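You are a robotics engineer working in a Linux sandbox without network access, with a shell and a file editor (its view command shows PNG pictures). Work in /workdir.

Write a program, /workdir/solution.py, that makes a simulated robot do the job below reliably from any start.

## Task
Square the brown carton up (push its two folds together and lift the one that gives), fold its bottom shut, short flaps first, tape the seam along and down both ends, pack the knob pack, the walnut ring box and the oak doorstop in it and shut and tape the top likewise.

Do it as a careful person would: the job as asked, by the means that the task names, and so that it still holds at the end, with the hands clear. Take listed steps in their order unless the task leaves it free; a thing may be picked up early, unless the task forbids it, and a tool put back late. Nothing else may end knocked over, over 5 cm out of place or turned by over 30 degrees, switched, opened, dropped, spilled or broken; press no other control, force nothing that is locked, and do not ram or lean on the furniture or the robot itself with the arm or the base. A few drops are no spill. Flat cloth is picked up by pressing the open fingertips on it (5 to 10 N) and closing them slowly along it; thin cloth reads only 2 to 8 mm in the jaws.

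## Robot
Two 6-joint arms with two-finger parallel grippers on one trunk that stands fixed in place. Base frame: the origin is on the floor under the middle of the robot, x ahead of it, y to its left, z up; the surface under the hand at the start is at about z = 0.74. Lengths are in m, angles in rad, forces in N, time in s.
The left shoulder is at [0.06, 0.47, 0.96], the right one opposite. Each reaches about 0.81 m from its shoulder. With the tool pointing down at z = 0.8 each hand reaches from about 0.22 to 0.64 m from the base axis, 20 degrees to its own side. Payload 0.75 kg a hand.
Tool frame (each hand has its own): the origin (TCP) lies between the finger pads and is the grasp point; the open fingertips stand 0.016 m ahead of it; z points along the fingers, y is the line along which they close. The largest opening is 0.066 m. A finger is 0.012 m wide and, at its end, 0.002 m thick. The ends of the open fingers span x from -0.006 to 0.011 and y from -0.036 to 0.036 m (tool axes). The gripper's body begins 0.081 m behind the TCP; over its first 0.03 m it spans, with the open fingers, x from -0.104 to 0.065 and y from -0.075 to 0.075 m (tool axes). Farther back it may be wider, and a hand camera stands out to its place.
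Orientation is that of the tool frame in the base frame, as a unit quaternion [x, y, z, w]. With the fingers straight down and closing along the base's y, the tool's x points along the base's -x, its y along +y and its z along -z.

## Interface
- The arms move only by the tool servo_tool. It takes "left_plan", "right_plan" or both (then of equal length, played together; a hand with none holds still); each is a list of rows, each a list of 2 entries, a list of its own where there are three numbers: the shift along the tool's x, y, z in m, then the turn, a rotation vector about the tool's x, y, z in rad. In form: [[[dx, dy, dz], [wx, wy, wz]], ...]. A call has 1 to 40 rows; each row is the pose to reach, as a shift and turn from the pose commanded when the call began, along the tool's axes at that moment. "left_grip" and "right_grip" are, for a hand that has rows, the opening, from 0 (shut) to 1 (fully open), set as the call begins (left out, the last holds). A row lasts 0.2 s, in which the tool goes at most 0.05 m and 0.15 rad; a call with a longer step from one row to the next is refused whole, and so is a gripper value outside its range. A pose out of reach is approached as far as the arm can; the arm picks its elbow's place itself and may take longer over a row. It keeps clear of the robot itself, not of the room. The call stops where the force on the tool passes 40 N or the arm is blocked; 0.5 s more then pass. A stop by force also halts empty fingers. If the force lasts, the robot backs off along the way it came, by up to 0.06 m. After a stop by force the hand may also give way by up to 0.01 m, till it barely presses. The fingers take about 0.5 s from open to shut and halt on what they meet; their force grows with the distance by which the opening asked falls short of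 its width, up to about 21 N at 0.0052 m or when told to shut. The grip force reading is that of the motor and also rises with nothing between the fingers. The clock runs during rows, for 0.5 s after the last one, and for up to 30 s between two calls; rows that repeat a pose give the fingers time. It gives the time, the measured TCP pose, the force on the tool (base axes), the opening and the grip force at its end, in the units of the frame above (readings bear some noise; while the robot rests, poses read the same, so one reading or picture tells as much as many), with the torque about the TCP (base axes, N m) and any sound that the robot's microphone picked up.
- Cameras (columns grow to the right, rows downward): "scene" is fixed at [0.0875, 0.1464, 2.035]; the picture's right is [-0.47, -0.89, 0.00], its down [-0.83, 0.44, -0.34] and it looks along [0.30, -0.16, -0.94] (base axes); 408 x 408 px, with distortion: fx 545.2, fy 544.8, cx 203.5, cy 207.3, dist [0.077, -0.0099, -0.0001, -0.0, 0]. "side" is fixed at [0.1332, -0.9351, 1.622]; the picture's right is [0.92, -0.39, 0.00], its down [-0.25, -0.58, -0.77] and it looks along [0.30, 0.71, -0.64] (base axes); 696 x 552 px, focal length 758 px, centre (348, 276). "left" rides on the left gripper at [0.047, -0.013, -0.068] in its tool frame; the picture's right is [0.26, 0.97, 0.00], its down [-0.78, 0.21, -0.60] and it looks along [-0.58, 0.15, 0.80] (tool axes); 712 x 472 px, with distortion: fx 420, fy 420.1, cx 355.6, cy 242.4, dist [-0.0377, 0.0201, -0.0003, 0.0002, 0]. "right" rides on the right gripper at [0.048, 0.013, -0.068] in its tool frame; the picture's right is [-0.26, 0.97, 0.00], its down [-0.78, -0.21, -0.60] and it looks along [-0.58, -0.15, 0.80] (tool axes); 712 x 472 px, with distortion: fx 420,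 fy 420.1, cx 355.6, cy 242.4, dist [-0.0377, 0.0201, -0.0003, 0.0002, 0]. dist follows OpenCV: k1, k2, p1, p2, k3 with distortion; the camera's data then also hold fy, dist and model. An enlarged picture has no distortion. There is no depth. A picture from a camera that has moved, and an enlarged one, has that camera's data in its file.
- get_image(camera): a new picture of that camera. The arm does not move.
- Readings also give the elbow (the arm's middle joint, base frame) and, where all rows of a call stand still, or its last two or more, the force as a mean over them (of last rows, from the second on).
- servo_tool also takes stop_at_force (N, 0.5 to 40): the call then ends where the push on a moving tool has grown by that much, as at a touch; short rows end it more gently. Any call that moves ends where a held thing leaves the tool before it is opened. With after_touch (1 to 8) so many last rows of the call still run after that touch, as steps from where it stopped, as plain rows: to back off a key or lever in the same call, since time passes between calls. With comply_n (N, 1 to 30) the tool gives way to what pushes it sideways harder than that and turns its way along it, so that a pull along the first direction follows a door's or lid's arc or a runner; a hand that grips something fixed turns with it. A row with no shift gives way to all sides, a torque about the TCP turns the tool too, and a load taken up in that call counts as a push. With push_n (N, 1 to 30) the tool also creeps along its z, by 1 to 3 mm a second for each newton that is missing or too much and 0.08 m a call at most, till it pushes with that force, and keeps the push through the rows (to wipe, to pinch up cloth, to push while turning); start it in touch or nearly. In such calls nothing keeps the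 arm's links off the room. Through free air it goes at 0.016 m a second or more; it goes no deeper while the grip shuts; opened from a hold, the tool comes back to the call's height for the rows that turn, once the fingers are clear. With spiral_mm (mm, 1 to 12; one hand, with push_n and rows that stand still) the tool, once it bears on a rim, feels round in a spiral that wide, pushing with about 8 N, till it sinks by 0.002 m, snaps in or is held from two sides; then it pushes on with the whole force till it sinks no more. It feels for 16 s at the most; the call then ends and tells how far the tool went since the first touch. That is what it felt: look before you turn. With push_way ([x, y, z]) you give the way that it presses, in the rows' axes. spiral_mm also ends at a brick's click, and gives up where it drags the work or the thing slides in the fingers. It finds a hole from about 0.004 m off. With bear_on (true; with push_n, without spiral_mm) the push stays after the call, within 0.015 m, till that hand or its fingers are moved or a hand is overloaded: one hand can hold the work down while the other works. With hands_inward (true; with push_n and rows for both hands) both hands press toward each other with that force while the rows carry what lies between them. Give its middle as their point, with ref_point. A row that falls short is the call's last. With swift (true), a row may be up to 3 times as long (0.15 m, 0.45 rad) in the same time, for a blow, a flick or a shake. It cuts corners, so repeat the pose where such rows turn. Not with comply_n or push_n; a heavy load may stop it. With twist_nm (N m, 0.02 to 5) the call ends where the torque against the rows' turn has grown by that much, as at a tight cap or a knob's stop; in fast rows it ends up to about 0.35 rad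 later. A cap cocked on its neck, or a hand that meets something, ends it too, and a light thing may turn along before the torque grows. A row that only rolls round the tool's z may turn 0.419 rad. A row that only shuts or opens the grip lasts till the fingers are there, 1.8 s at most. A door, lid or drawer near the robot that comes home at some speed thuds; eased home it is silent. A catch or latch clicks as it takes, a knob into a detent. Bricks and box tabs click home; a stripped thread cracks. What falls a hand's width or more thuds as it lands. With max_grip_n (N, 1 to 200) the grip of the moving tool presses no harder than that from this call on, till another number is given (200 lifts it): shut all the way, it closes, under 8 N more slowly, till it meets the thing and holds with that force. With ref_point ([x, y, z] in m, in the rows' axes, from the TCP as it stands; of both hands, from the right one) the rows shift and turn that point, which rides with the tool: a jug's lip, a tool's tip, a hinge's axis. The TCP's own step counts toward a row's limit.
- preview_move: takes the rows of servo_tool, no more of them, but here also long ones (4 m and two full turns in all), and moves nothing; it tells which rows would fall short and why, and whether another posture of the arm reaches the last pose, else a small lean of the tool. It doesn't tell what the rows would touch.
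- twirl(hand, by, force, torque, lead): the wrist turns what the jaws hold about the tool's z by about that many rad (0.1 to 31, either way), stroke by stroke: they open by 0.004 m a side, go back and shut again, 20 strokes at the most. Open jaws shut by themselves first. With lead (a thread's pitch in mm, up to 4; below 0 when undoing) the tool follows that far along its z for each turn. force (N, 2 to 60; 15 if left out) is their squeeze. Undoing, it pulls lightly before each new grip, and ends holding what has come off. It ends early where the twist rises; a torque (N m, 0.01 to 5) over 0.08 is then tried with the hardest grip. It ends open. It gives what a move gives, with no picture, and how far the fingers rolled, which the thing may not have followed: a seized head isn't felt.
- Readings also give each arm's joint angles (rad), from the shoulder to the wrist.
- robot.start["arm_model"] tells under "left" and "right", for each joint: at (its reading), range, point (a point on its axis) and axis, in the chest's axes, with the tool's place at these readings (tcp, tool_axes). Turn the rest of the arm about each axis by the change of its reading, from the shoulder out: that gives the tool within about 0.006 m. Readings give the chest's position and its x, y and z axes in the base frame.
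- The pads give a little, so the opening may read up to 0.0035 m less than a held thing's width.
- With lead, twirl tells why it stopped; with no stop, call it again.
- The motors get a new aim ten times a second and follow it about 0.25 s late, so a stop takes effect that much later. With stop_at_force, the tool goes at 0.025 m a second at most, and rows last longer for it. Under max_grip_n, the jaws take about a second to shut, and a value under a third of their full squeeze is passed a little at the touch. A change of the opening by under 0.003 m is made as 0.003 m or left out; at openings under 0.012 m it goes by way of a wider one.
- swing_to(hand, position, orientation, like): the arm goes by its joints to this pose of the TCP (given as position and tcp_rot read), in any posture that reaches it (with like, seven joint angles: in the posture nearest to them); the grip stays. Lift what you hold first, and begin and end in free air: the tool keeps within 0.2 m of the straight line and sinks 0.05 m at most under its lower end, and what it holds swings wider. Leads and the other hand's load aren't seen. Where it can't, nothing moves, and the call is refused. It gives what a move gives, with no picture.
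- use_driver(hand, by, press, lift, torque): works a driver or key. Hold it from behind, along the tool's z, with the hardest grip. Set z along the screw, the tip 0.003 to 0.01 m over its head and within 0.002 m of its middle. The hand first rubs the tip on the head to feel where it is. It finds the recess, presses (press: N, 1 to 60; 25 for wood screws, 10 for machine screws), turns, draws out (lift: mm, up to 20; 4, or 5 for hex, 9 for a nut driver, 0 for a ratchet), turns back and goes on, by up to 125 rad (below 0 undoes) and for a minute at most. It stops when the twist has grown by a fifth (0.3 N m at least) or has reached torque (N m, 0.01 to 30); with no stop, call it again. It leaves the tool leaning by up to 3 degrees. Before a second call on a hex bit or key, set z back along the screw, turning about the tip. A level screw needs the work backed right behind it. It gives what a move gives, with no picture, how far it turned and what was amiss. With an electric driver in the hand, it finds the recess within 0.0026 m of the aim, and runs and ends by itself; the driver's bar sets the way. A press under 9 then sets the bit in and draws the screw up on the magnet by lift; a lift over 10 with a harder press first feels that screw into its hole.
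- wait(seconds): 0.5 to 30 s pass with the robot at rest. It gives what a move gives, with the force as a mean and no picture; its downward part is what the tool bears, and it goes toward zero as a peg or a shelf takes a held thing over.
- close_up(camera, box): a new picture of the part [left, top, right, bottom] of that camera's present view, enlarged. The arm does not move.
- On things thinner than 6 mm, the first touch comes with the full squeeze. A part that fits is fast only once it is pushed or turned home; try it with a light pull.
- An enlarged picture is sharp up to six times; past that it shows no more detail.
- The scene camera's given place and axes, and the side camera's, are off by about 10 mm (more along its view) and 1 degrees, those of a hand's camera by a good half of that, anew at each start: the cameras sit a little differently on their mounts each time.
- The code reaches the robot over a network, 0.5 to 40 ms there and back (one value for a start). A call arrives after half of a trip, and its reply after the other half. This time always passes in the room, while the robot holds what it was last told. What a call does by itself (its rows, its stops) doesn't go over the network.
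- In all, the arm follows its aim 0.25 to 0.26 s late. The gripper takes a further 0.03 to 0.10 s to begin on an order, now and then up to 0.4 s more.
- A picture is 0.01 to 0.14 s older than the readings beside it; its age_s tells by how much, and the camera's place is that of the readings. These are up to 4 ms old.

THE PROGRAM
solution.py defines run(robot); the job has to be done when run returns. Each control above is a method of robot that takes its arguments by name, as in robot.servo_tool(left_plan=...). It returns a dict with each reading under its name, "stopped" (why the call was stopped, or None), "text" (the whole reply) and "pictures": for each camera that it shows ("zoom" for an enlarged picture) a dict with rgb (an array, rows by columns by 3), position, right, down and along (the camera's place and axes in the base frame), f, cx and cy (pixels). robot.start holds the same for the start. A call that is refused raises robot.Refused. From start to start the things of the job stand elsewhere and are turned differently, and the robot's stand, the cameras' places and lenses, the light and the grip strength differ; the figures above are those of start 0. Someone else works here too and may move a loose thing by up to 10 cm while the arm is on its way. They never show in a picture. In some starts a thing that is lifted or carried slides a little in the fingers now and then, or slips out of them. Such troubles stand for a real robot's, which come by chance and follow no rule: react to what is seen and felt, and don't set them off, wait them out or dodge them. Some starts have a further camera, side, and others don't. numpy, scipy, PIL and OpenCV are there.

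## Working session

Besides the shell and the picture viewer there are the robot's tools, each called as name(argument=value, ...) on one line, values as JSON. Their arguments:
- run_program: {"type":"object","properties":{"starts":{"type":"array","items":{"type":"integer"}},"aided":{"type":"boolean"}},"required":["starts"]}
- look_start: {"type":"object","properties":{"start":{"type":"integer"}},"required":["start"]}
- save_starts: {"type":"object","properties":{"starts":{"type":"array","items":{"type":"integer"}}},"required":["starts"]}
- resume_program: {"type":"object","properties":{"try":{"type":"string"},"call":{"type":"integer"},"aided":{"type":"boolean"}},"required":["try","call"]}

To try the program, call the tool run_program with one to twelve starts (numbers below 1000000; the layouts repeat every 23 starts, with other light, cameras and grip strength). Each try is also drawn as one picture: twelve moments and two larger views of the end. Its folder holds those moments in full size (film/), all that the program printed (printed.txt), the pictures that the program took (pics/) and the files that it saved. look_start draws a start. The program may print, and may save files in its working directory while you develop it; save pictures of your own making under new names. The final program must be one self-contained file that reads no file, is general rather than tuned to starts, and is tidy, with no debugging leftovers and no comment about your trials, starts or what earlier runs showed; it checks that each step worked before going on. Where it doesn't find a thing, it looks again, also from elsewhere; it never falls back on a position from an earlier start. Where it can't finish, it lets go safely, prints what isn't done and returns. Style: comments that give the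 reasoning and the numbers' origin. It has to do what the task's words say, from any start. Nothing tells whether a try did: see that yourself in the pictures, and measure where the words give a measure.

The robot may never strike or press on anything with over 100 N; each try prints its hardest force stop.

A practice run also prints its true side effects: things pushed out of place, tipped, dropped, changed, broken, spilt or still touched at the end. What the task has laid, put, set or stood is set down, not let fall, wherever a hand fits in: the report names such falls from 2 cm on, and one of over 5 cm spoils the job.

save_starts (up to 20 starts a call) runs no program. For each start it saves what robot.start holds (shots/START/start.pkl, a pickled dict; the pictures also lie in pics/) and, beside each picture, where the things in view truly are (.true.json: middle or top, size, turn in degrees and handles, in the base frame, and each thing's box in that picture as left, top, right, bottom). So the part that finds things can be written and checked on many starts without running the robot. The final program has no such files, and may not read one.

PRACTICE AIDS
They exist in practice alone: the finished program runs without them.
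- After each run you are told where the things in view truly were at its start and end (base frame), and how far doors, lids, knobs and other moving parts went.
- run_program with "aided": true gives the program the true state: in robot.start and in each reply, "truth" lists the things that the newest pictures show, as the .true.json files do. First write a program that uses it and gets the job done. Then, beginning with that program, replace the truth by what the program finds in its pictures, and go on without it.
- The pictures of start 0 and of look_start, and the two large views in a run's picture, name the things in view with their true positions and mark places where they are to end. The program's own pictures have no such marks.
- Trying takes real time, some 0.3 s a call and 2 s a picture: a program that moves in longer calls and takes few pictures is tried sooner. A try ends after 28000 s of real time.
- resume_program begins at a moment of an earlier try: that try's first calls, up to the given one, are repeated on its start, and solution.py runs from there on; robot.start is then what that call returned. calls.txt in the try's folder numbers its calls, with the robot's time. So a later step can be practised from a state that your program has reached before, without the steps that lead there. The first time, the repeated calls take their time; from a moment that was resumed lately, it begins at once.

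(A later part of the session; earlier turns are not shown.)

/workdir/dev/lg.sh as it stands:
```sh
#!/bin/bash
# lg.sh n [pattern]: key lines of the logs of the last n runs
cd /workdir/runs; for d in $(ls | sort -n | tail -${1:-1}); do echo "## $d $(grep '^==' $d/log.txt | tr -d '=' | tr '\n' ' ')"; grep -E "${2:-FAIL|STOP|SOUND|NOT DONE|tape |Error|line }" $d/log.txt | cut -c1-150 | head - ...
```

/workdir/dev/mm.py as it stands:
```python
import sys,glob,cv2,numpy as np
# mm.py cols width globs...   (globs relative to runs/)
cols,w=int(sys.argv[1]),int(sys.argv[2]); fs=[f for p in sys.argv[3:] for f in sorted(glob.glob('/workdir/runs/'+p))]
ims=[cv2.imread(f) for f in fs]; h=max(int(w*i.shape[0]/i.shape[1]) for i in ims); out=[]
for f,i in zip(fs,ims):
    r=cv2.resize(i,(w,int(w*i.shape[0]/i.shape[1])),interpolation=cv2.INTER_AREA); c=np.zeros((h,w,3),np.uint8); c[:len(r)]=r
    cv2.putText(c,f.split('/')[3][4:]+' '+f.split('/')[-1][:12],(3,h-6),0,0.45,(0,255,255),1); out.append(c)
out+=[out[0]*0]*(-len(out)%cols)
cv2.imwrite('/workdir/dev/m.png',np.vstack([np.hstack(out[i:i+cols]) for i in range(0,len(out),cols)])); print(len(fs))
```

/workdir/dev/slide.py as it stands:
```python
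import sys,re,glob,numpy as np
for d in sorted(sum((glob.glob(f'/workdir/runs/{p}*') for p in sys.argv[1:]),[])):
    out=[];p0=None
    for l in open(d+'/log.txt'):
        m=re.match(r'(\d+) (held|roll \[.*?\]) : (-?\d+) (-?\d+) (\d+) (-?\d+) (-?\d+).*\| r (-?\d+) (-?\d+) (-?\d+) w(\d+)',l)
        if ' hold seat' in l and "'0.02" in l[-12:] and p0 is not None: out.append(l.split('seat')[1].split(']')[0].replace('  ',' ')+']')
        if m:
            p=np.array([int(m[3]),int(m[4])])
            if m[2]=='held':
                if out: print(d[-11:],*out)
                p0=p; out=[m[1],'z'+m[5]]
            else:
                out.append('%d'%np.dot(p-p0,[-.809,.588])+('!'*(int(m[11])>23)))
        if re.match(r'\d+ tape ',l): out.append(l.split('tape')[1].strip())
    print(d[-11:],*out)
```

run_program(starts=[2,6,7,8,9,10], aided=true)

```text
start 2: the program ran to its end; ended at 1663 s after 933 calls; force stops 0; side effects: none; picture: runs/092_start2/film.png
truly, at the start (base frame, m): brown carton middle [0.352, -0.09, 0.742], turned -94.0 degrees; knob pack middle [0.533, 0.064, 0.756], turned 8.0 degrees; brown carton inside top [0.31, -0.087, 0.808], turned -94.0 degrees; walnut ring box middle [0.395, 0.084, 0.759], turned -30.0 degrees; oak doorstop middle [0.358, 0.196, 0.757], turned 122.0 degrees; brown carton left wall middle [0.354, -0.06, 0.748], turned to 2.0 degrees (shut 90.0, open 0.0); brown carton back wall middle [0.343, -0.219, 0.75], turned to 178.0 degrees (shut 90.0, open 0.0); brown carton left bottom flap middle [0.277, -0.054, 0.748], turned to 0.0 degrees (shut 90.0, open 0.0); brown carton front bottom flap middle [0.271, -0.084, 0.742], turned to 0.0 degrees (shut 90.0, open 0.0); brown carton back bottom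 flap middle [0.261, -0.214, 0.75], turned to 0.0 degrees (shut 90.0, open 0.0); brown carton left top flap middle [0.431, -0.065, 0.748], turned to 0.0 degrees (shut 90.0, open 0.0); brown carton front top flap middle [0.433, -0.096, 0.742], turned to 0.0 degrees (shut 90.0, open 0.0); brown carton right wall middle [0.34, -0.25, 0.744], turned to 2.0 degrees (shut 90.0, open 0.0); brown carton back top flap middle [0.424, -0.225, 0.75], turned to 0.0 degrees (shut 90.0, open 0.0); brown carton right bottom flap middle [0.263, -0.244, 0.744], turned to -0.0 degrees (shut 90.0, open 0.0); brown carton right top flap middle [0.418, -0.255, 0.744], turned to -0.0 degrees (shut 90.0, open 0.0)
truly, at the end (base frame, m): brown carton middle [0.315, -0.101, 0.79], turned 141.0 degrees; knob pack middle [0.394, -0.089, 0.763], turned -129.0 degrees; brown carton inside top [0.356, -0.049, 0.748], turned 141.0 degrees; walnut ring box middle [0.374, -0.02, 0.763], turned -130.0 degrees; oak doorstop middle [0.308, -0.017, 0.764], turned -127.0 degrees; red tape gun middle [0.438, -0.44, 0.769], turned 18.0 degrees
truly, parts that move: brown carton left wall turns from 90 (shut) to 0 (open) degrees: 2 at the start, 2 to 135 on the way, 87.5 at the end; brown carton back wall turns from 90 (shut) to 0 (open) degrees: 178 at the start, 45 to 178 on the way, 92.5 at the end; brown carton left bottom flap turns from 90 (shut) to 0 (open) degrees: 0 at the start, -11.3 to 148 on the way, 89.7 at the end; brown carton front bottom flap turns from 90 (shut) to 0 (open) degrees: 0 at the start, 0 to 90.4 on the way, 90 at the end; brown carton back bottom flap turns from 90 (shut) to 0 (open) degrees: 0 at the start, 0 to 90.4 on the way, 90 at the end; brown carton left top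 flap turns from 90 (shut) to 0 (open) degrees: 0 at the start, 0 to 145.5 on the way, 90.2 at the end; brown carton front top flap turns from 90 (shut) to 0 (open) degrees: 0 at the start, -1.7 to 90.4 on the way, 90.2 at the end; brown carton right wall turns from 90 (shut) to 0 (open) degrees: 2 at the start, 2 to 135 on the way, 87.5 at the end

start 6: the program ran to its end; ended at 2063 s after 1202 calls; force stops 0; side effects: none; picture: runs/092_start6/film.png
truly, at the start (base frame, m): brown carton middle [0.321, -0.143, 0.742], turned -101.0 degrees; knob pack middle [0.517, -0.065, 0.756], turned -52.0 degrees; brown carton inside top [0.28, -0.135, 0.808], turned -101.0 degrees; walnut ring box middle [0.358, 0.026, 0.759], turned 142.0 degrees; oak doorstop middle [0.488, 0.101, 0.757], turned -169.0 degrees; brown carton back top flap middle [0.376, -0.286, 0.75], turned to 0.0 degrees (shut 90.0, open 0.0); brown carton back wall middle [0.297, -0.271, 0.75], turned to 178.0 degrees (shut 90.0, open 0.0); brown carton left bottom flap middle [0.251, -0.099, 0.748], turned to 0.0 degrees (shut 90.0, open 0.0); brown carton left wall middle [0.327, -0.114, 0.748], turned to 2.0 degrees (shut 90.0, open 0.0); brown carton front bottom flap middle [0.241, -0.128, 0.742], turned to 0.0 degrees (shut 90.0, open 0.0); brown carton front top flap middle [0.401, -0.159, 0.742], turned to 0.0 degrees (shut 90.0, open 0.0); brown carton back bottom flap middle [0.217, -0.255, 0.75], turned to 0.0 degrees (shut 90.0, open 0.0); brown carton left top flap middle [0.403, -0.128, 0.748], turned to 0.0 degrees (shut 90.0, open 0.0); red tape gun middle [0.415, -0.544, 0.769], turned 15.0 degrees; carton leaflet middle [0.706, -0.254, 0.873], turned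 -90.0 degrees
truly, at the end (base frame, m): brown carton middle [0.32, -0.088, 0.79], turned 145.0 degrees; knob pack middle [0.406, -0.053, 0.763], turned 52.0 degrees; brown carton inside top [0.359, -0.033, 0.748], turned 145.0 degrees; walnut ring box middle [0.373, -0.004, 0.763], turned -127.0 degrees; oak doorstop middle [0.313, 0.002, 0.764], turned 53.0 degrees; red tape gun middle [0.432, -0.531, 0.769], turned 14.0 degrees
truly, parts that move: brown carton back top flap turns from 90 (shut) to 0 (open) degrees: 0 at the start, -0.4 to 90.4 on the way, 90.3 at the end; brown carton back wall turns from 90 (shut) to 0 (open) degrees: 178 at the start, 45 to 178 on the way, 92.5 at the end; brown carton left bottom flap turns from 90 (shut) to 0 (open) degrees: 0 at the start, -9.8 to 147.3 on the way, 89.7 at the end; brown carton left wall turns from 90 (shut) to 0 (open) degrees: 2 at the start, 2 to 135 on the way, 87.5 at the end; brown carton front bottom flap turns from 90 (shut) to 0 (open) degrees: 0 at the start, 0 to 90.5 on the way, 90 at the end; brown carton front top flap turns from 90 (shut) to 0 (open) degrees: 0 at the start, -1.3 to 90.4 on the way, 90.2 at the end; brown carton back bottom flap turns from 90 (shut) to 0 (open) degrees: 0 at the start, 0 to 90.4 on the way, 90 at the end; brown carton left top flap turns from 90 (shut) to 0 (open) degrees: 0 at the start, 0 to 145.3 on the way, 90 at the end

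start 7: the program ran to its end; ended at 1193 s after 677 calls; force stops 0; side effects: none; picture: runs/092_start7/film.png
truly, at the start (base frame, m): brown carton middle [0.39, -0.14, 0.742], turned -90.0 degrees; knob pack middle [0.458, 0.028, 0.756], turned 169.0 degrees; brown carton inside top [0.348, -0.14, 0.808], turned -90.0 degrees; walnut ring box middle [0.327, 0.149, 0.759], turned -8.0 degrees; oak doorstop middle [0.481, 0.117, 0.757], turned -165.0 degrees; brown carton left bottom flap middle [0.313, -0.11, 0.748], turned to 0.0 degrees (shut 90.0, open 0.0); brown carton front bottom flap middle [0.309, -0.14, 0.742], turned to 0.0 degrees (shut 90.0, open 0.0); brown carton left wall middle [0.39, -0.11, 0.748], turned to 2.0 degrees (shut 90.0, open 0.0); brown carton back bottom flap middle [0.309, -0.27, 0.75], turned to 0.0 degrees (shut 90.0, open 0.0); brown carton back wall middle [0.39, -0.27, 0.75], turned to 178.0 degrees (shut 90.0, open 0.0); brown carton right bottom flap middle [0.312, -0.3, 0.744], turned to -0.0 degrees (shut 90.0, open 0.0); brown carton right wall middle [0.39, -0.3, 0.744], turned to 2.0 degrees (shut 90.0, open 0.0); brown carton left top flap middle [0.467, -0.11, 0.748], turned to 0.0 degrees (shut 90.0, open 0.0); brown carton front top flap middle [0.471, -0.14, 0.742], turned to 0.0 degrees (shut 90.0, open 0.0); brown carton back top flap middle [0.471, -0.27, 0.75], turned to 0.0 degrees (shut 90.0, open 0.0); brown carton right top flap middle [0.467, -0.3, 0.744], turned to -0.0 degrees (shut 90.0, open 0.0)
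truly, at the end (base frame, m): brown carton middle [0.314, -0.078, 0.854], turned -39.0 degrees; knob pack middle [0.554, -0.367, 0.756], turned 56.0 degrees; brown carton inside top [0.356, -0.026, 0.896], turned -39.0 degrees; walnut ring box middle [0.554, -0.274, 0.759], turned 0.0 degrees; oak doorstop middle [0.523, 0.17, 0.757], turned 1.0 degrees; red tape gun middle [0.445, -0.501, 0.769], turned 11.0 degrees
truly, parts that move: brown carton left bottom flap turns from 90 (shut) to 0 (open) degrees: 0 at the start, -12.1 to 148.2 on the way, 92.5 at the end; brown carton front bottom flap turns from 90 (shut) to 0 (open) degrees: 0 at the start, 0 to 90.8 on the way, 90.5 at the end; brown carton left wall turns from 90 (shut) to 0 (open) degrees: 2 at the start, 2 to 135 on the way, 89 at the end; brown carton back bottom flap turns from 90 (shut) to 0 (open) degrees: 0 at the start, -0.1 to 90.7 on the way, 90.5 at the end; brown carton back wall turns from 90 (shut) to 0 (open) degrees: 178 at the start, 45 to 178 on the way, 91 at the end; brown carton right bottom flap turns from 90 (shut) to 0 (open) degrees: -0 at the start, -11 to 147.1 on the way, 92.6 at the end; brown carton right wall turns from 90 (shut) to 0 (open) degrees: 2 at the start, 2 to 135 on the way, 89 at the end; brown carton left top flap turns from 90 (shut) to 0 (open) degrees: 0 at the start, 0 to 0 on the way, 0 at the end

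start 8: the program ran to its end; ended at 841 s after 464 calls; force stops 0; side effects: none; picture: runs/092_start8/film.png
truly, at the start (base frame, m): brown carton middle [0.353, -0.218, 0.742], turned -78.0 degrees; knob pack middle [0.548, -0.03, 0.756], turned -77.0 degrees; brown carton inside top [0.312, -0.227, 0.808], turned -78.0 degrees; walnut ring box middle [0.552, 0.093, 0.759], turned -135.0 degrees; oak doorstop middle [0.367, 0.046, 0.757], turned 115.0 degrees; red tape gun middle [0.426, -0.504, 0.769], turned 10.0 degrees; brown carton back wall middle [0.381, -0.345, 0.75], turned to 178.0 degrees (shut 90.0, open 0.0); brown carton back top flap middle [0.461, -0.328, 0.75], turned to 0.0 degrees (shut 90.0, open 0.0); brown carton back bottom flap middle [0.302, -0.363, 0.75], turned to 0.0 degrees (shut 90.0, open 0.0); brown carton front top flap middle [0.433, -0.201, 0.742], turned to 0.0 degrees (shut 90.0, open 0.0); brown carton left wall middle [0.347, -0.189, 0.748], turned to 2.0 degrees (shut 90.0, open 0.0); brown carton front bottom flap middle [0.274, -0.236, 0.742], turned to 0.0 degrees (shut 90.0, open 0.0); brown carton left top flap middle [0.423, -0.172, 0.748], turned to 0.0 degrees (shut 90.0, open 0.0); brown carton left bottom flap middle [0.271, -0.206, 0.748], turned to 0.0 degrees (shut 90.0, open 0.0); carton leaflet middle [0.704, -0.263, 0.873], turned -89.0 degrees; drawer leaflet middle [0.711, 0.2, 0.873], turned 90.0 degrees
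truly, at the end (base frame, m): brown carton middle [0.332, -0.058, 0.854], turned -45.0 degrees; knob pack middle [0.535, 0.098, 0.756], turned -27.0 degrees; brown carton inside top [0.379, -0.011, 0.896], turned -45.0 degrees; walnut ring box middle [0.486, -0.361, 0.759], turned -179.0 degrees; oak doorstop middle [0.553, -0.346, 0.757], turned -92.0 degrees; red tape gun middle [0.428, -0.501, 0.769], turned 10.0 degrees
truly, parts that move: brown carton back wall turns from 90 (shut) to 0 (open) degrees: 178 at the start, 45 to 178 on the way, 92.9 at the end; brown carton back top flap turns from 90 (shut) to 0 (open) degrees: 0 at the start, -1.2 to 3.6 on the way, 1.8 at the end; brown carton back bottom flap turns from 90 (shut) to 0 (open) degrees: 0 at the start, 0 to 90.4 on the way, 90.4 at the end; brown carton front top flap turns from 90 (shut) to 0 (open) degrees: 0 at the start, -0.7 to 3.1 on the way, 0.1 at the end; brown carton left wall turns from 90 (shut) to 0 (open) degrees: 2 at the start, 2 to 135.1 on the way, 87.1 at the end; brown carton front bottom flap turns from 90 (shut) to 0 (open) degrees: 0 at the start, 0 to 90.4 on the way, 90.1 at the end; brown carton left top flap turns from 90 (shut) to 0 (open) degrees: 0 at the start, 0 to 0 on the way, -0 at the end; brown carton left bottom flap turns from 90 (shut) to 0 (open) degrees: 0 at the start, -12.5 to 147 on the way, 90.2 at the end

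start 9: the program ran to its end; ended at 1166 s after 679 calls; force stops 0; side effects: none; picture: runs/092_start9/film.png
truly, at the start (base frame, m): knob pack middle [0.423, -0.036, 0.756], turned 14.0 degrees; brown carton inside top [0.44, -0.207, 0.808], turned -128.0 degrees; walnut ring box middle [0.398, 0.048, 0.759], turned -91.0 degrees; oak doorstop middle [0.503, 0.094, 0.757], turned 129.0 degrees; brown carton back bottom flap middle [0.329, -0.286, 0.75], turned to 0.0 degrees (shut 90.0, open 0.0); brown carton right bottom flap middle [0.314, -0.312, 0.744], turned to -0.0 degrees (shut 90.0, open 0.0); brown carton back wall middle [0.394, -0.336, 0.75], turned to 178.0 degrees (shut 90.0, open 0.0); brown carton right wall middle [0.375, -0.36, 0.744], turned to 2.0 degrees (shut 90.0, open 0.0); brown carton back top flap middle [0.458, -0.386, 0.75], turned to 0.0 degrees (shut 90.0, open 0.0); brown carton front bottom flap middle [0.409, -0.183, 0.742], turned to 0.0 degrees (shut 90.0, open 0.0); brown carton right top flap middle [0.436, -0.407, 0.744], turned to -0.0 degrees (shut 90.0, open 0.0); brown carton left bottom flap middle [0.43, -0.162, 0.748], turned to 0.0 degrees (shut 90.0, open 0.0); brown carton left wall middle [0.492, -0.209, 0.748], turned to 2.0 degrees (shut 90.0, open 0.0); brown carton front top flap middle [0.537, -0.283, 0.742], turned to 0.0 degrees (shut 90.0, open 0.0); brown carton left top flap middle [0.553, -0.257, 0.748], turned to 0.0 degrees (shut 90.0, open 0.0); red tape gun middle [0.475, -0.539, 0.769], turned 11.0 degrees
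truly, at the end (base frame, m): brown carton middle [0.473, -0.233, 0.742], turned -128.0 degrees; knob pack middle [0.465, 0.097, 0.756], turned -89.0 degrees; brown carton inside top [0.44, -0.207, 0.808], turned -128.0 degrees; walnut ring box middle [0.587, -0.422, 0.759], turned -121.0 degrees; oak doorstop middle [0.585, -0.083, 0.757], turned -120.0 degrees; red tape gun middle [0.475, -0.539, 0.769], turned 11.0 degrees; brown carton right top flap middle [0.436, -0.407, 0.744], turned to -0.0 degrees (shut 90.0, open 0.0); brown carton right wall middle [0.375, -0.36, 0.744], turned to 2.0 degrees (shut 90.0, open 0.0); brown carton back top flap middle [0.458, -0.386, 0.75], turned to 0.0 degrees (shut 90.0, open 0.0)
truly, parts that move: brown carton back bottom flap turns from 90 (shut) to 0 (open) degrees: 0 at the start, 0 to 0 on the way, 0 at the end; brown carton right bottom flap turns from 90 (shut) to 0 (open) degrees: -0 at the start, -0 to -0 on the way, -0 at the end; brown carton back wall turns from 90 (shut) to 0 (open) degrees: 178 at the start, 178 to 178 on the way, 178 at the end; brown carton right wall turns from 90 (shut) to 0 (open) degrees: 2 at the start, 2 to 2 on the way, 2 at the end; brown carton back top flap turns from 90 (shut) to 0 (open) degrees: 0 at the start, 0 to 0 on the way, 0 at the end; brown carton front bottom flap turns from 90 (shut) to 0 (open) degrees: 0 at the start, 0 to 0 on the way, 0 at the end; brown carton right top flap turns from 90 (shut) to 0 (open) degrees: -0 at the start, -0 to -0 on the way, -0 at the end; brown carton left bottom flap turns from 90 (shut) to 0 (open) degrees: 0 at the start, 0 to 0 on the way, 0 at the end

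start 10: the program ran to its end; ended at 956 s after 547 calls; force stops 0; side effects: none; picture: runs/092_start10/film.png
truly, at the start (base frame, m): brown carton middle [0.455, -0.186, 0.742], turned -74.0 degrees; knob pack middle [0.524, 0.018, 0.756], turned 136.0 degrees; brown carton inside top [0.415, -0.198, 0.808], turned -74.0 degrees; walnut ring box middle [0.325, -0.009, 0.759], turned 9.0 degrees; oak doorstop middle [0.459, 0.124, 0.757], turned 167.0 degrees; brown carton back bottom flap middle [0.412, -0.333, 0.75], turned to 0.0 degrees (shut 90.0, open 0.0); brown carton back wall middle [0.491, -0.311, 0.75], turned to 178.0 degrees (shut 90.0, open 0.0); brown carton front bottom flap middle [0.377, -0.208, 0.742], turned to 0.0 degrees (shut 90.0, open 0.0); brown carton left bottom flap middle [0.372, -0.178, 0.748], turned to 0.0 degrees (shut 90.0, open 0.0); brown carton back top flap middle [0.569, -0.289, 0.75], turned to 0.0 degrees (shut 90.0, open 0.0); brown carton left wall middle [0.447, -0.157, 0.748], turned to 2.0 degrees (shut 90.0, open 0.0); brown carton right top flap middle [0.573, -0.319, 0.744], turned to -0.0 degrees (shut 90.0, open 0.0); red tape gun middle [0.457, -0.492, 0.769], turned 5.0 degrees; brown carton front top flap middle [0.533, -0.164, 0.742], turned to 0.0 degrees (shut 90.0, open 0.0); brown carton left top flap middle [0.521, -0.136, 0.748], turned to 0.0 degrees (shut 90.0, open 0.0); carton leaflet middle [0.742, -0.212, 0.873], turned -90.0 degrees
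truly, at the end (base frame, m): brown carton middle [0.329, -0.066, 0.854], turned -46.0 degrees; knob pack middle [0.586, -0.258, 0.756], turned -120.0 degrees; brown carton inside top [0.377, -0.02, 0.896], turned -46.0 degrees; walnut ring box middle [0.569, 0.154, 0.759], turned -31.0 degrees; oak doorstop middle [0.585, -0.379, 0.757], turned 120.0 degrees; red tape gun middle [0.456, -0.49, 0.769], turned 5.0 degrees
truly, parts that move: brown carton back bottom flap turns from 90 (shut) to 0 (open) degrees: 0 at the start, -0.3 to 90.9 on the way, 90.8 at the end; brown carton back wall turns from 90 (shut) to 0 (open) degrees: 178 at the start, 45 to 178 on the way, 90.5 at the end; brown carton front bottom flap turns from 90 (shut) to 0 (open) degrees: 0 at the start, -0.6 to 90.9 on the way, 90.5 at the end; brown carton left bottom flap turns from 90 (shut) to 0 (open) degrees: 0 at the start, -11.9 to 148.1 on the way, 95.6 at the end; brown carton back top flap turns from 90 (shut) to 0 (open) degrees: 0 at the start, -0.4 to 2.7 on the way, 1.9 at the end; brown carton left wall turns from 90 (shut) to 0 (open) degrees: 2 at the start, 2 to 135.1 on the way, 89.5 at the end; brown carton right top flap turns from 90 (shut) to 0 (open) degrees: -0 at the start, -0 to -0 on the way, -0 at the end; brown carton front top flap turns from 90 (shut) to 0 (open) degrees: 0 at the start, -1.4 to 3 on the way, -0.7 at the end
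```

```bash
cd /workdir; dev/lg.sh 6 "FAIL|STOP|SOUND|NOT DONE|tape [01]|Error|line " 12; python3 dev/slide.py 092; grep -vE "^[0-9]+ [0-9] [0-9]+s (\([^)]*\))?[kow|]*$" dev/dry123.txt | cut -c1-130 | grep -E "NOT DONE|^[0-9]| x " | head -40
```

```text
## 092_start10  cal 48  survey 113  square 322  stand 349 
67 FAIL survey>find : the carton is not to be seen
83 FAIL survey>find : the carton is not to be seen
197 STOP stopped in row 7 (right hand): the held thing left the tool; the commanded pose is now the measured one
197 FAIL set_aside>pick : stopped in row 7 (right hand): the held thing left the tool; the commanded pose is now the measured 
236 STOP stopped in row 7 (right hand): the held thing left the tool; the commanded pose is now the measured one
236 FAIL set_aside>pick : stopped in row 7 (right hand): the held thing left the tool; the commanded pose is now the measured 
535 tape 0.33 [ 5. 60.]
535 FAIL shut>check_tape : the tape does not run all along the seam and down both ends
540 FAIL shut>fold_long_flaps>close_in>plan>turn_by_walls>close_in>approach : the work is out of reach
545 FAIL shut>fold_long_flaps>close_in>plan>turn_by_walls>close_in>approach : the work is out of reach
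NOT DONE bottom
## 092_start2  cal 53  survey 88  square 219  stand 245  bottom 556  over 620  knob 679  doorstop 717  ring 754  top 932 
394 tape 0.53 [ 5. 60.]
394 FAIL shut>check_tape : the tape does not run all along the seam and down both ends
440 STOP stopped in row 6 (right hand): the held thing left the tool; the commanded pose is now the measured one
440 FAIL shut>take_gun>settle : stopped in row 6 (right hand): the held thing left the tool; the commanded pose is now the measured 
556 tape 1.00 [60. 60.]
932 tape 1.00 [70. 70.]
## 092_start6  cal 46  survey 81  square 282  stand 312  bottom 723  over 760  knob 810  doorstop 850  ring 886  top 1201 
99 STOP stopped in row 7 (right hand): the held thing left the tool; the commanded pose is now the measured one
99 FAIL set_aside>pick : stopped in row 7 (right hand): the held thing left the tool; the commanded pose is now the measured 
164 STOP stopped in row 1 (right hand): the held thing left the tool; the commanded pose is now the measured one
164 FAIL set_aside>set_down>approach>swing : stopped in row 1 (right hand): the held thing left the tool; the commanded pose is now the measured 
484 tape 0.60 [ 5. 60.]
484 FAIL shut>check_tape : the tape does not run all along the seam and down both ends
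614 tape 0.60 [25. 60.]
614 FAIL shut>check_tape : the tape does not run all along the seam and down both ends
723 tape 1.00 [60. 60.]
1080 tape 0.33 [35. 70.]
1080 FAIL shut>check_tape : the tape does not run all along the seam and down both ends
1201 tape 1.00 [70. 70.]
## 092_start7  cal 48  survey 85  square 228  stand 255 
420 tape 0.33 [ 5. 40.]
420 FAIL shut>check_tape : the tape does not run all along the seam and down both ends
547 tape 0.67 [ 5. 40.]
547 FAIL shut>check_tape : the tape does not run all along the seam and down both ends
675 tape 0.67 [ 5. 40.]
675 FAIL shut>check_tape : the tape does not run all along the seam and down both ends
NOT DONE bottom
## 092_start8  cal 51  survey 86  square 256  stand 283 
144 FAIL set_aside>pick>close_in>plan>plan_move : there is no room for the knob pack
452 tape 0.20 [ 5. 60.]
452 FAIL shut>check_tape : the tape does not run all along the seam and down both ends
457 FAIL shut>fold_long_flaps>close_in>plan>turn_by_walls>close_in>approach : the work is out of reach
462 FAIL shut>fold_long_flaps>close_in>plan>turn_by_walls>close_in>approach : the work is out of reach
NOT DONE bottom
## 092_start9  cal 47  survey 82 
140 FAIL set_aside>pick>close_in>plan>plan_move : there is no room for the knob pack
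145 FAIL set_aside>pick>close_in>plan>plan_move : there is no room for the oak doorstop
174 FAIL set_aside>pick>close_in>plan>plan_move : there is no room for the knob pack
198 FAIL set_aside>pick>close_in>plan>plan_move : there is no room for the oak doorstop
225 FAIL set_aside>pick>close_in>plan>plan_move : there is no room for the knob pack
252 FAIL set_aside>pick>close_in>plan>plan_move : there is no room for the oak doorstop
283 FAIL set_aside>pick>close_in>plan>plan_move : there is no room for the knob pack
310 FAIL set_aside>pick>close_in>plan>plan_move : there is no room for the oak doorstop
311 FAIL square_up>drag>close_in>plan>make_room>rearrange : the items cannot be put where they are needed
320 FAIL set_aside>pick>close_in>plan>plan_move : there is no room for the knob pack
325 FAIL set_aside>pick>close_in>plan>plan_move : there is no room for the oak doorstop
350 FAIL set_aside>pick>close_in>plan>plan_move : there is no room for the knob pack
092_start10 451 z854  [ 2 0 2 0 2 -1] 0 0 0 0 0 0 8 8 8 8 8 7 7 7 0.33 [ 5. 60.]
/092_start2 314 z854  [ 4 -1 1 0 1 -1] 0 0 0 0 0 0 9 9 9 9 9 4! 4! 4 0.53 [ 5. 60.]
/092_start2 428 z854
/092_start2 480 z854  [ 1 -1 1 0 -7 0] 0 0 0 0 0 0 1 2 2 2 2 0 0 0 1.00 [60. 60.]
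/092_start2 851 z790  [ 2 -1 1 0 1 0] 0 0 0 0 0 0 0 0 0 0 0 0 0 0 1.00 [70. 70.]
/092_start6 396 z854  [3 1 3 0 0 0] 0 0 0 0 0 0 9 9 9 9 9 8 8 8 0.60 [ 5. 60.]
/092_start6 528 z854  [-1 1 1 0 1 0] 0 0 0 0 0 0 9 8 8 8 8 -2 -2 -2 0.60 [25. 60.]
/092_start6 643 z854  [ 0 1 2 0 1 -1] 0 0 0 0 0 0 0 0 0 0 0 0 0 0 1.00 [60. 60.]
/092_start6 997 z790  [ 0 1 2 0 -5 0] 0 0 0 0 0 0 7 7 7 7 7 7 7 7 0.33 [35. 70.]
/092_start6 1118 z790  [-1 1 1 0 2 0] 0 0 0 0 0 0 0 0 0 0 0 0 0 0 1.00 [70. 70.]
/092_start7 340 z854  [ 5 0 -2 0 0 0] 0 0 0 0 0 0 13 13 13 13 13 12 12 12 0.33 [ 5. 40.]
/092_start7 462 z854  [ 3 0 0 -1 2 -1] 0 0 0 0 0 0 8 8 8 8 8 8 8 8 0.67 [ 5. 40.]
/092_start7 592 z854  [ 3 0 -1 1 -7 0] 0 0 0 0 0 0 10 11 11 11 11 6 6 6 0.67 [ 5. 40.]
/092_start8 364 z854  [ 2 0 1 0 3 -1] -1 -1 0 -1 -1 0 13 14 14 14 14 13 13 13 0.20 [ 5. 60.]
/092_start9
8 1 34s (cart [ 0.05  0.02 -8.49])oko||||k|o|w|| 
    x stand close_in>approach>swing 12 
    x stand pack>pick 12
13 1 17s (tape [  0.06   0.05 -12.66])owkk||||k|o|w|| 
    x stand take_gun 15 
    x stand tidy_gun>put_gun_back 15 
    x stand tidy_gun>put_gun_back>grip 15
    !set_aside>pick>pick>close_in><lambda>>plan_move: there is no room for the knob pack okwkkkwkokwkNOT DONE packing the knob pac
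8 2 9s (tape [  0.02  -0.04 -10.93])ok||||k|o|w|| 
    x stand pack>pick 5
    !set_aside>pick>pick>close_in><lambda>>plan_move: there is no room for the oak doorstop oowowoNOT DONE packing the oak doorsto
10 2 25s (tape [  0.06  -0.   -13.22])kwoow||||k|o|w|| 
    x stand take_gun 11 
    x stand tidy_gun>put_gun_back 9 
    x stand tidy_gun>put_gun_back>grip 9
    !square_up>drag>close_in>drag_hands: the flat carton is out of reach NOT DONE squaring the carton up
    !set_aside>pick>pick>close_in><lambda>>plan_move: there is no room for the oak doorstop kwkokkkokwkokNOT DONE packing the knob
6 3 19s (waln [ -0.05   0.04 -12.51])kow||||k|o|w|| 
    x stand close_in>approach>swing 10 
    x stand pack>pick 10
10 3 14s (oak  [-0.07 -0.    4.67])wook||||k|o|w|| 
    x stand close_in>approach>swing 2 
    x stand pack>pick 2
```

```bash
cd /workdir/runs; awk '$1>=440 && $1<=512' 092_start10/log.txt | cut -c1-150; sed -n '443,452p;483,502p' 092_start10/trace.txt | cut -c1-130 | grep -v get_i; cd ..; python3 dev/mm.py 3 500 '092_start10/tape*' '092_start7/tape_0420*'
```

```text
441 see carton [361 -48] [-38   2  81  90  80  88] 0.92 0.39 | ([0.317, -0.098], -38.0)
442 shut : 317 -98 854 -38 90 W 88.7 bb90 fb85 lb90 rb90 | l -1 3 -1 w66 | r -2 2 -3 w0
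451 held : 314 -100 854 -38 90 W 89.4 bb88 fb91 lb95 rb94 | l 3 0 0 w66 | r 0 -2 5 w0
452 see carton [358 -50] [-38   1  73  90  74  71] 0.92 0.71 | ([0.314, -0.1], -38.0)
454 see tape g [ 455 -494] [5] 0.94 0.53 | ([0.457, -0.492], 5.0)
471 hold seat [ 2  0  2  0  2 -1] 0.79 ['0.066', '0.022']
475 roll [135   5 -62] : 315 -100 854 -38 90 W 89.4 bb88 fb91 lb96 rb95 | l 3 0 0 w66 | r -2 -2 2 w22
478 roll [125 -30 -62] : 315 -100 854 -38 90 W 89.4 bb88 fb91 lb96 rb95 | l 3 0 0 w66 | r -2 -2 3 w22
480 roll [ 88 -12 -62] : 315 -100 854 -38 90 W 89.4 bb88 fb91 lb96 rb95 | l 3 -1 0 w66 | r -15 19 19 w22
483 roll [112  24 -50] : 315 -100 854 -38 90 W 89.4 bb88 fb91 lb96 rb95 | l 3 -1 0 w66 | r -6 -2 8 w22
484 see carton [359 -50] [-39   0  70  91  72  55] 0.84 0.70 | ([0.315, -0.1], -38.0)
487 roll [ 85  26 -35] : 315 -100 854 -38 90 W 89.4 bb88 fb91 lb96 rb95 | l 3 0 0 w66 | r -6 -2 3 w22
489 roll [ 50  -5 -15] : 315 -100 854 -38 90 W 89.4 bb90 fb91 lb97 rb96 | l 0 -2 0 w66 | r -9 0 -16 w22
493 roll [-20  -5   0] : 328 -67 854 -46 90 W 89.4 bb91 fb91 lb96 rb96 | l -1 -2 0 w66 | r 2 -5 -17 w22
495 roll [-88  -5  25] : 328 -67 854 -46 90 W 89.4 bb91 fb91 lb96 rb97 | l -1 -2 0 w66 | r -5 0 -19 w22
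501 roll [-100   24   45] : 328 -67 854 -46 90 W 89.4 bb91 fb91 lb96 rb97 | l 0 -2 0 w66 | r -4 -8 -3 w22
505 roll [-122   10   58] : 328 -67 854 -46 90 W 89.4 bb91 fb91 lb96 rb97 | l 0 -2 0 w66 | r -4 -4 1 w22
508 roll [-122  -18   64] : 328 -67 854 -46 90 W 89.4 bb91 fb91 lb96 rb97 | l 0 -2 0 w66 | r -4 -4 2 w22
510 roll [-75 -45  64] : 329 -66 854 -46 90 W 89.5 bb91 fb91 lb96 rb97 bt2 | l 0 -2 0 w66 | r 25 -12 -7 w22
512 roll [-160  -20   45] : 329 -66 854 -46 90 W 89.5 bb91 fb91 lb96 rb97 bt2 | l 0 -2 0 w66 | r 2 -10 20 w22
443 servo settle<fold_long_flaps l [366 -41 919] c[7 25 -19] F[-4 6 4] w66
444 servo settle<fold_long_flaps l [341 -59 910] c[11 5 19] F[7 -6 2] w66
445 servo settle<fold_long_flaps l [341 -57 910] c[-8 -8 19] F[7 -7 2] w66
446 servo settle<fold_long_flaps l [339 -56 911] c[-2 -4 18] F[6 -8 2] w66
447 servo settle<fold_long_flaps l [339 -54 912] c[2 -2 17] F[-3 1 1] w66
448 servo press<fold_long_flaps l [342 -53 905] c[4 0 24] F[-3 1 22] w66
449 servo fold_long_flaps<shut r [313 -95 996] c[27 41 -90] F[1 0 -3] w0
450 servo swing<park r [285 -670 1070] c[24 575 -56] F[3 -1 2] w0
452 close zoom<close_view
484 close zoom<close_view
485 servo settle<roll r [545 -176 1062] c[41 -32 -9] F[9 1 -4] w22 [gun [527 -173 1015] 145 t87]
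486 servo settle<roll r [541 -178 1059] c[-2 4 33] F[8 2 -4] w22
488 servo roll<lay_tape r [475 -124 1085] c[62 -50 8] F[6 1 3] w22 [gun [469 -130 1037] 144 t89]
490 servo lay_tape<shut l [381 -1 912] c[-40 -42 -39] F[0 0 -3] w66 [carton [329 -66 854] -46 t90]
491 servo press<lay_tape l [383 -4 905] c[0 -2 34] F[2 -3 21] w66
492 servo roll<lay_tape r [372 -46 1100] c[94 -70 0] F[-1 -1 2] w22 [gun [375 -60 1055] 169 t89]
494 servo roll<lay_tape r [263 43 1099] c[105 -85 14] F[0 -5 0] w22 [gun [281 17 1065] -41 t89]
496 servo settle<roll r [195 95 1087] c[63 -47 21] F[1 -9 -7] w22 [gun [220 61 1067] -41 t88]
497 servo settle<roll r [203 97 1086] c[-5 -2 22] F[0 2 -2] w22
498 servo settle<roll r [204 95 1070] c[4 -1 33] F[-1 7 -3] w22 [gun [230 62 1051] -41 t87]
499 servo settle<roll r [206 93 1071] c[6 -3 27] F[-1 0 -6] w22
500 servo settle<roll r [206 95 1083] c[7 -5 22] F[0 -5 -6] w22 [gun [231 62 1064] -41 t88]
502 servo settle<roll r [170 126 1045] c[41 -33 65] F[2 -8 -5] w22 [gun [198 91 1036] -40 t88]
6
```

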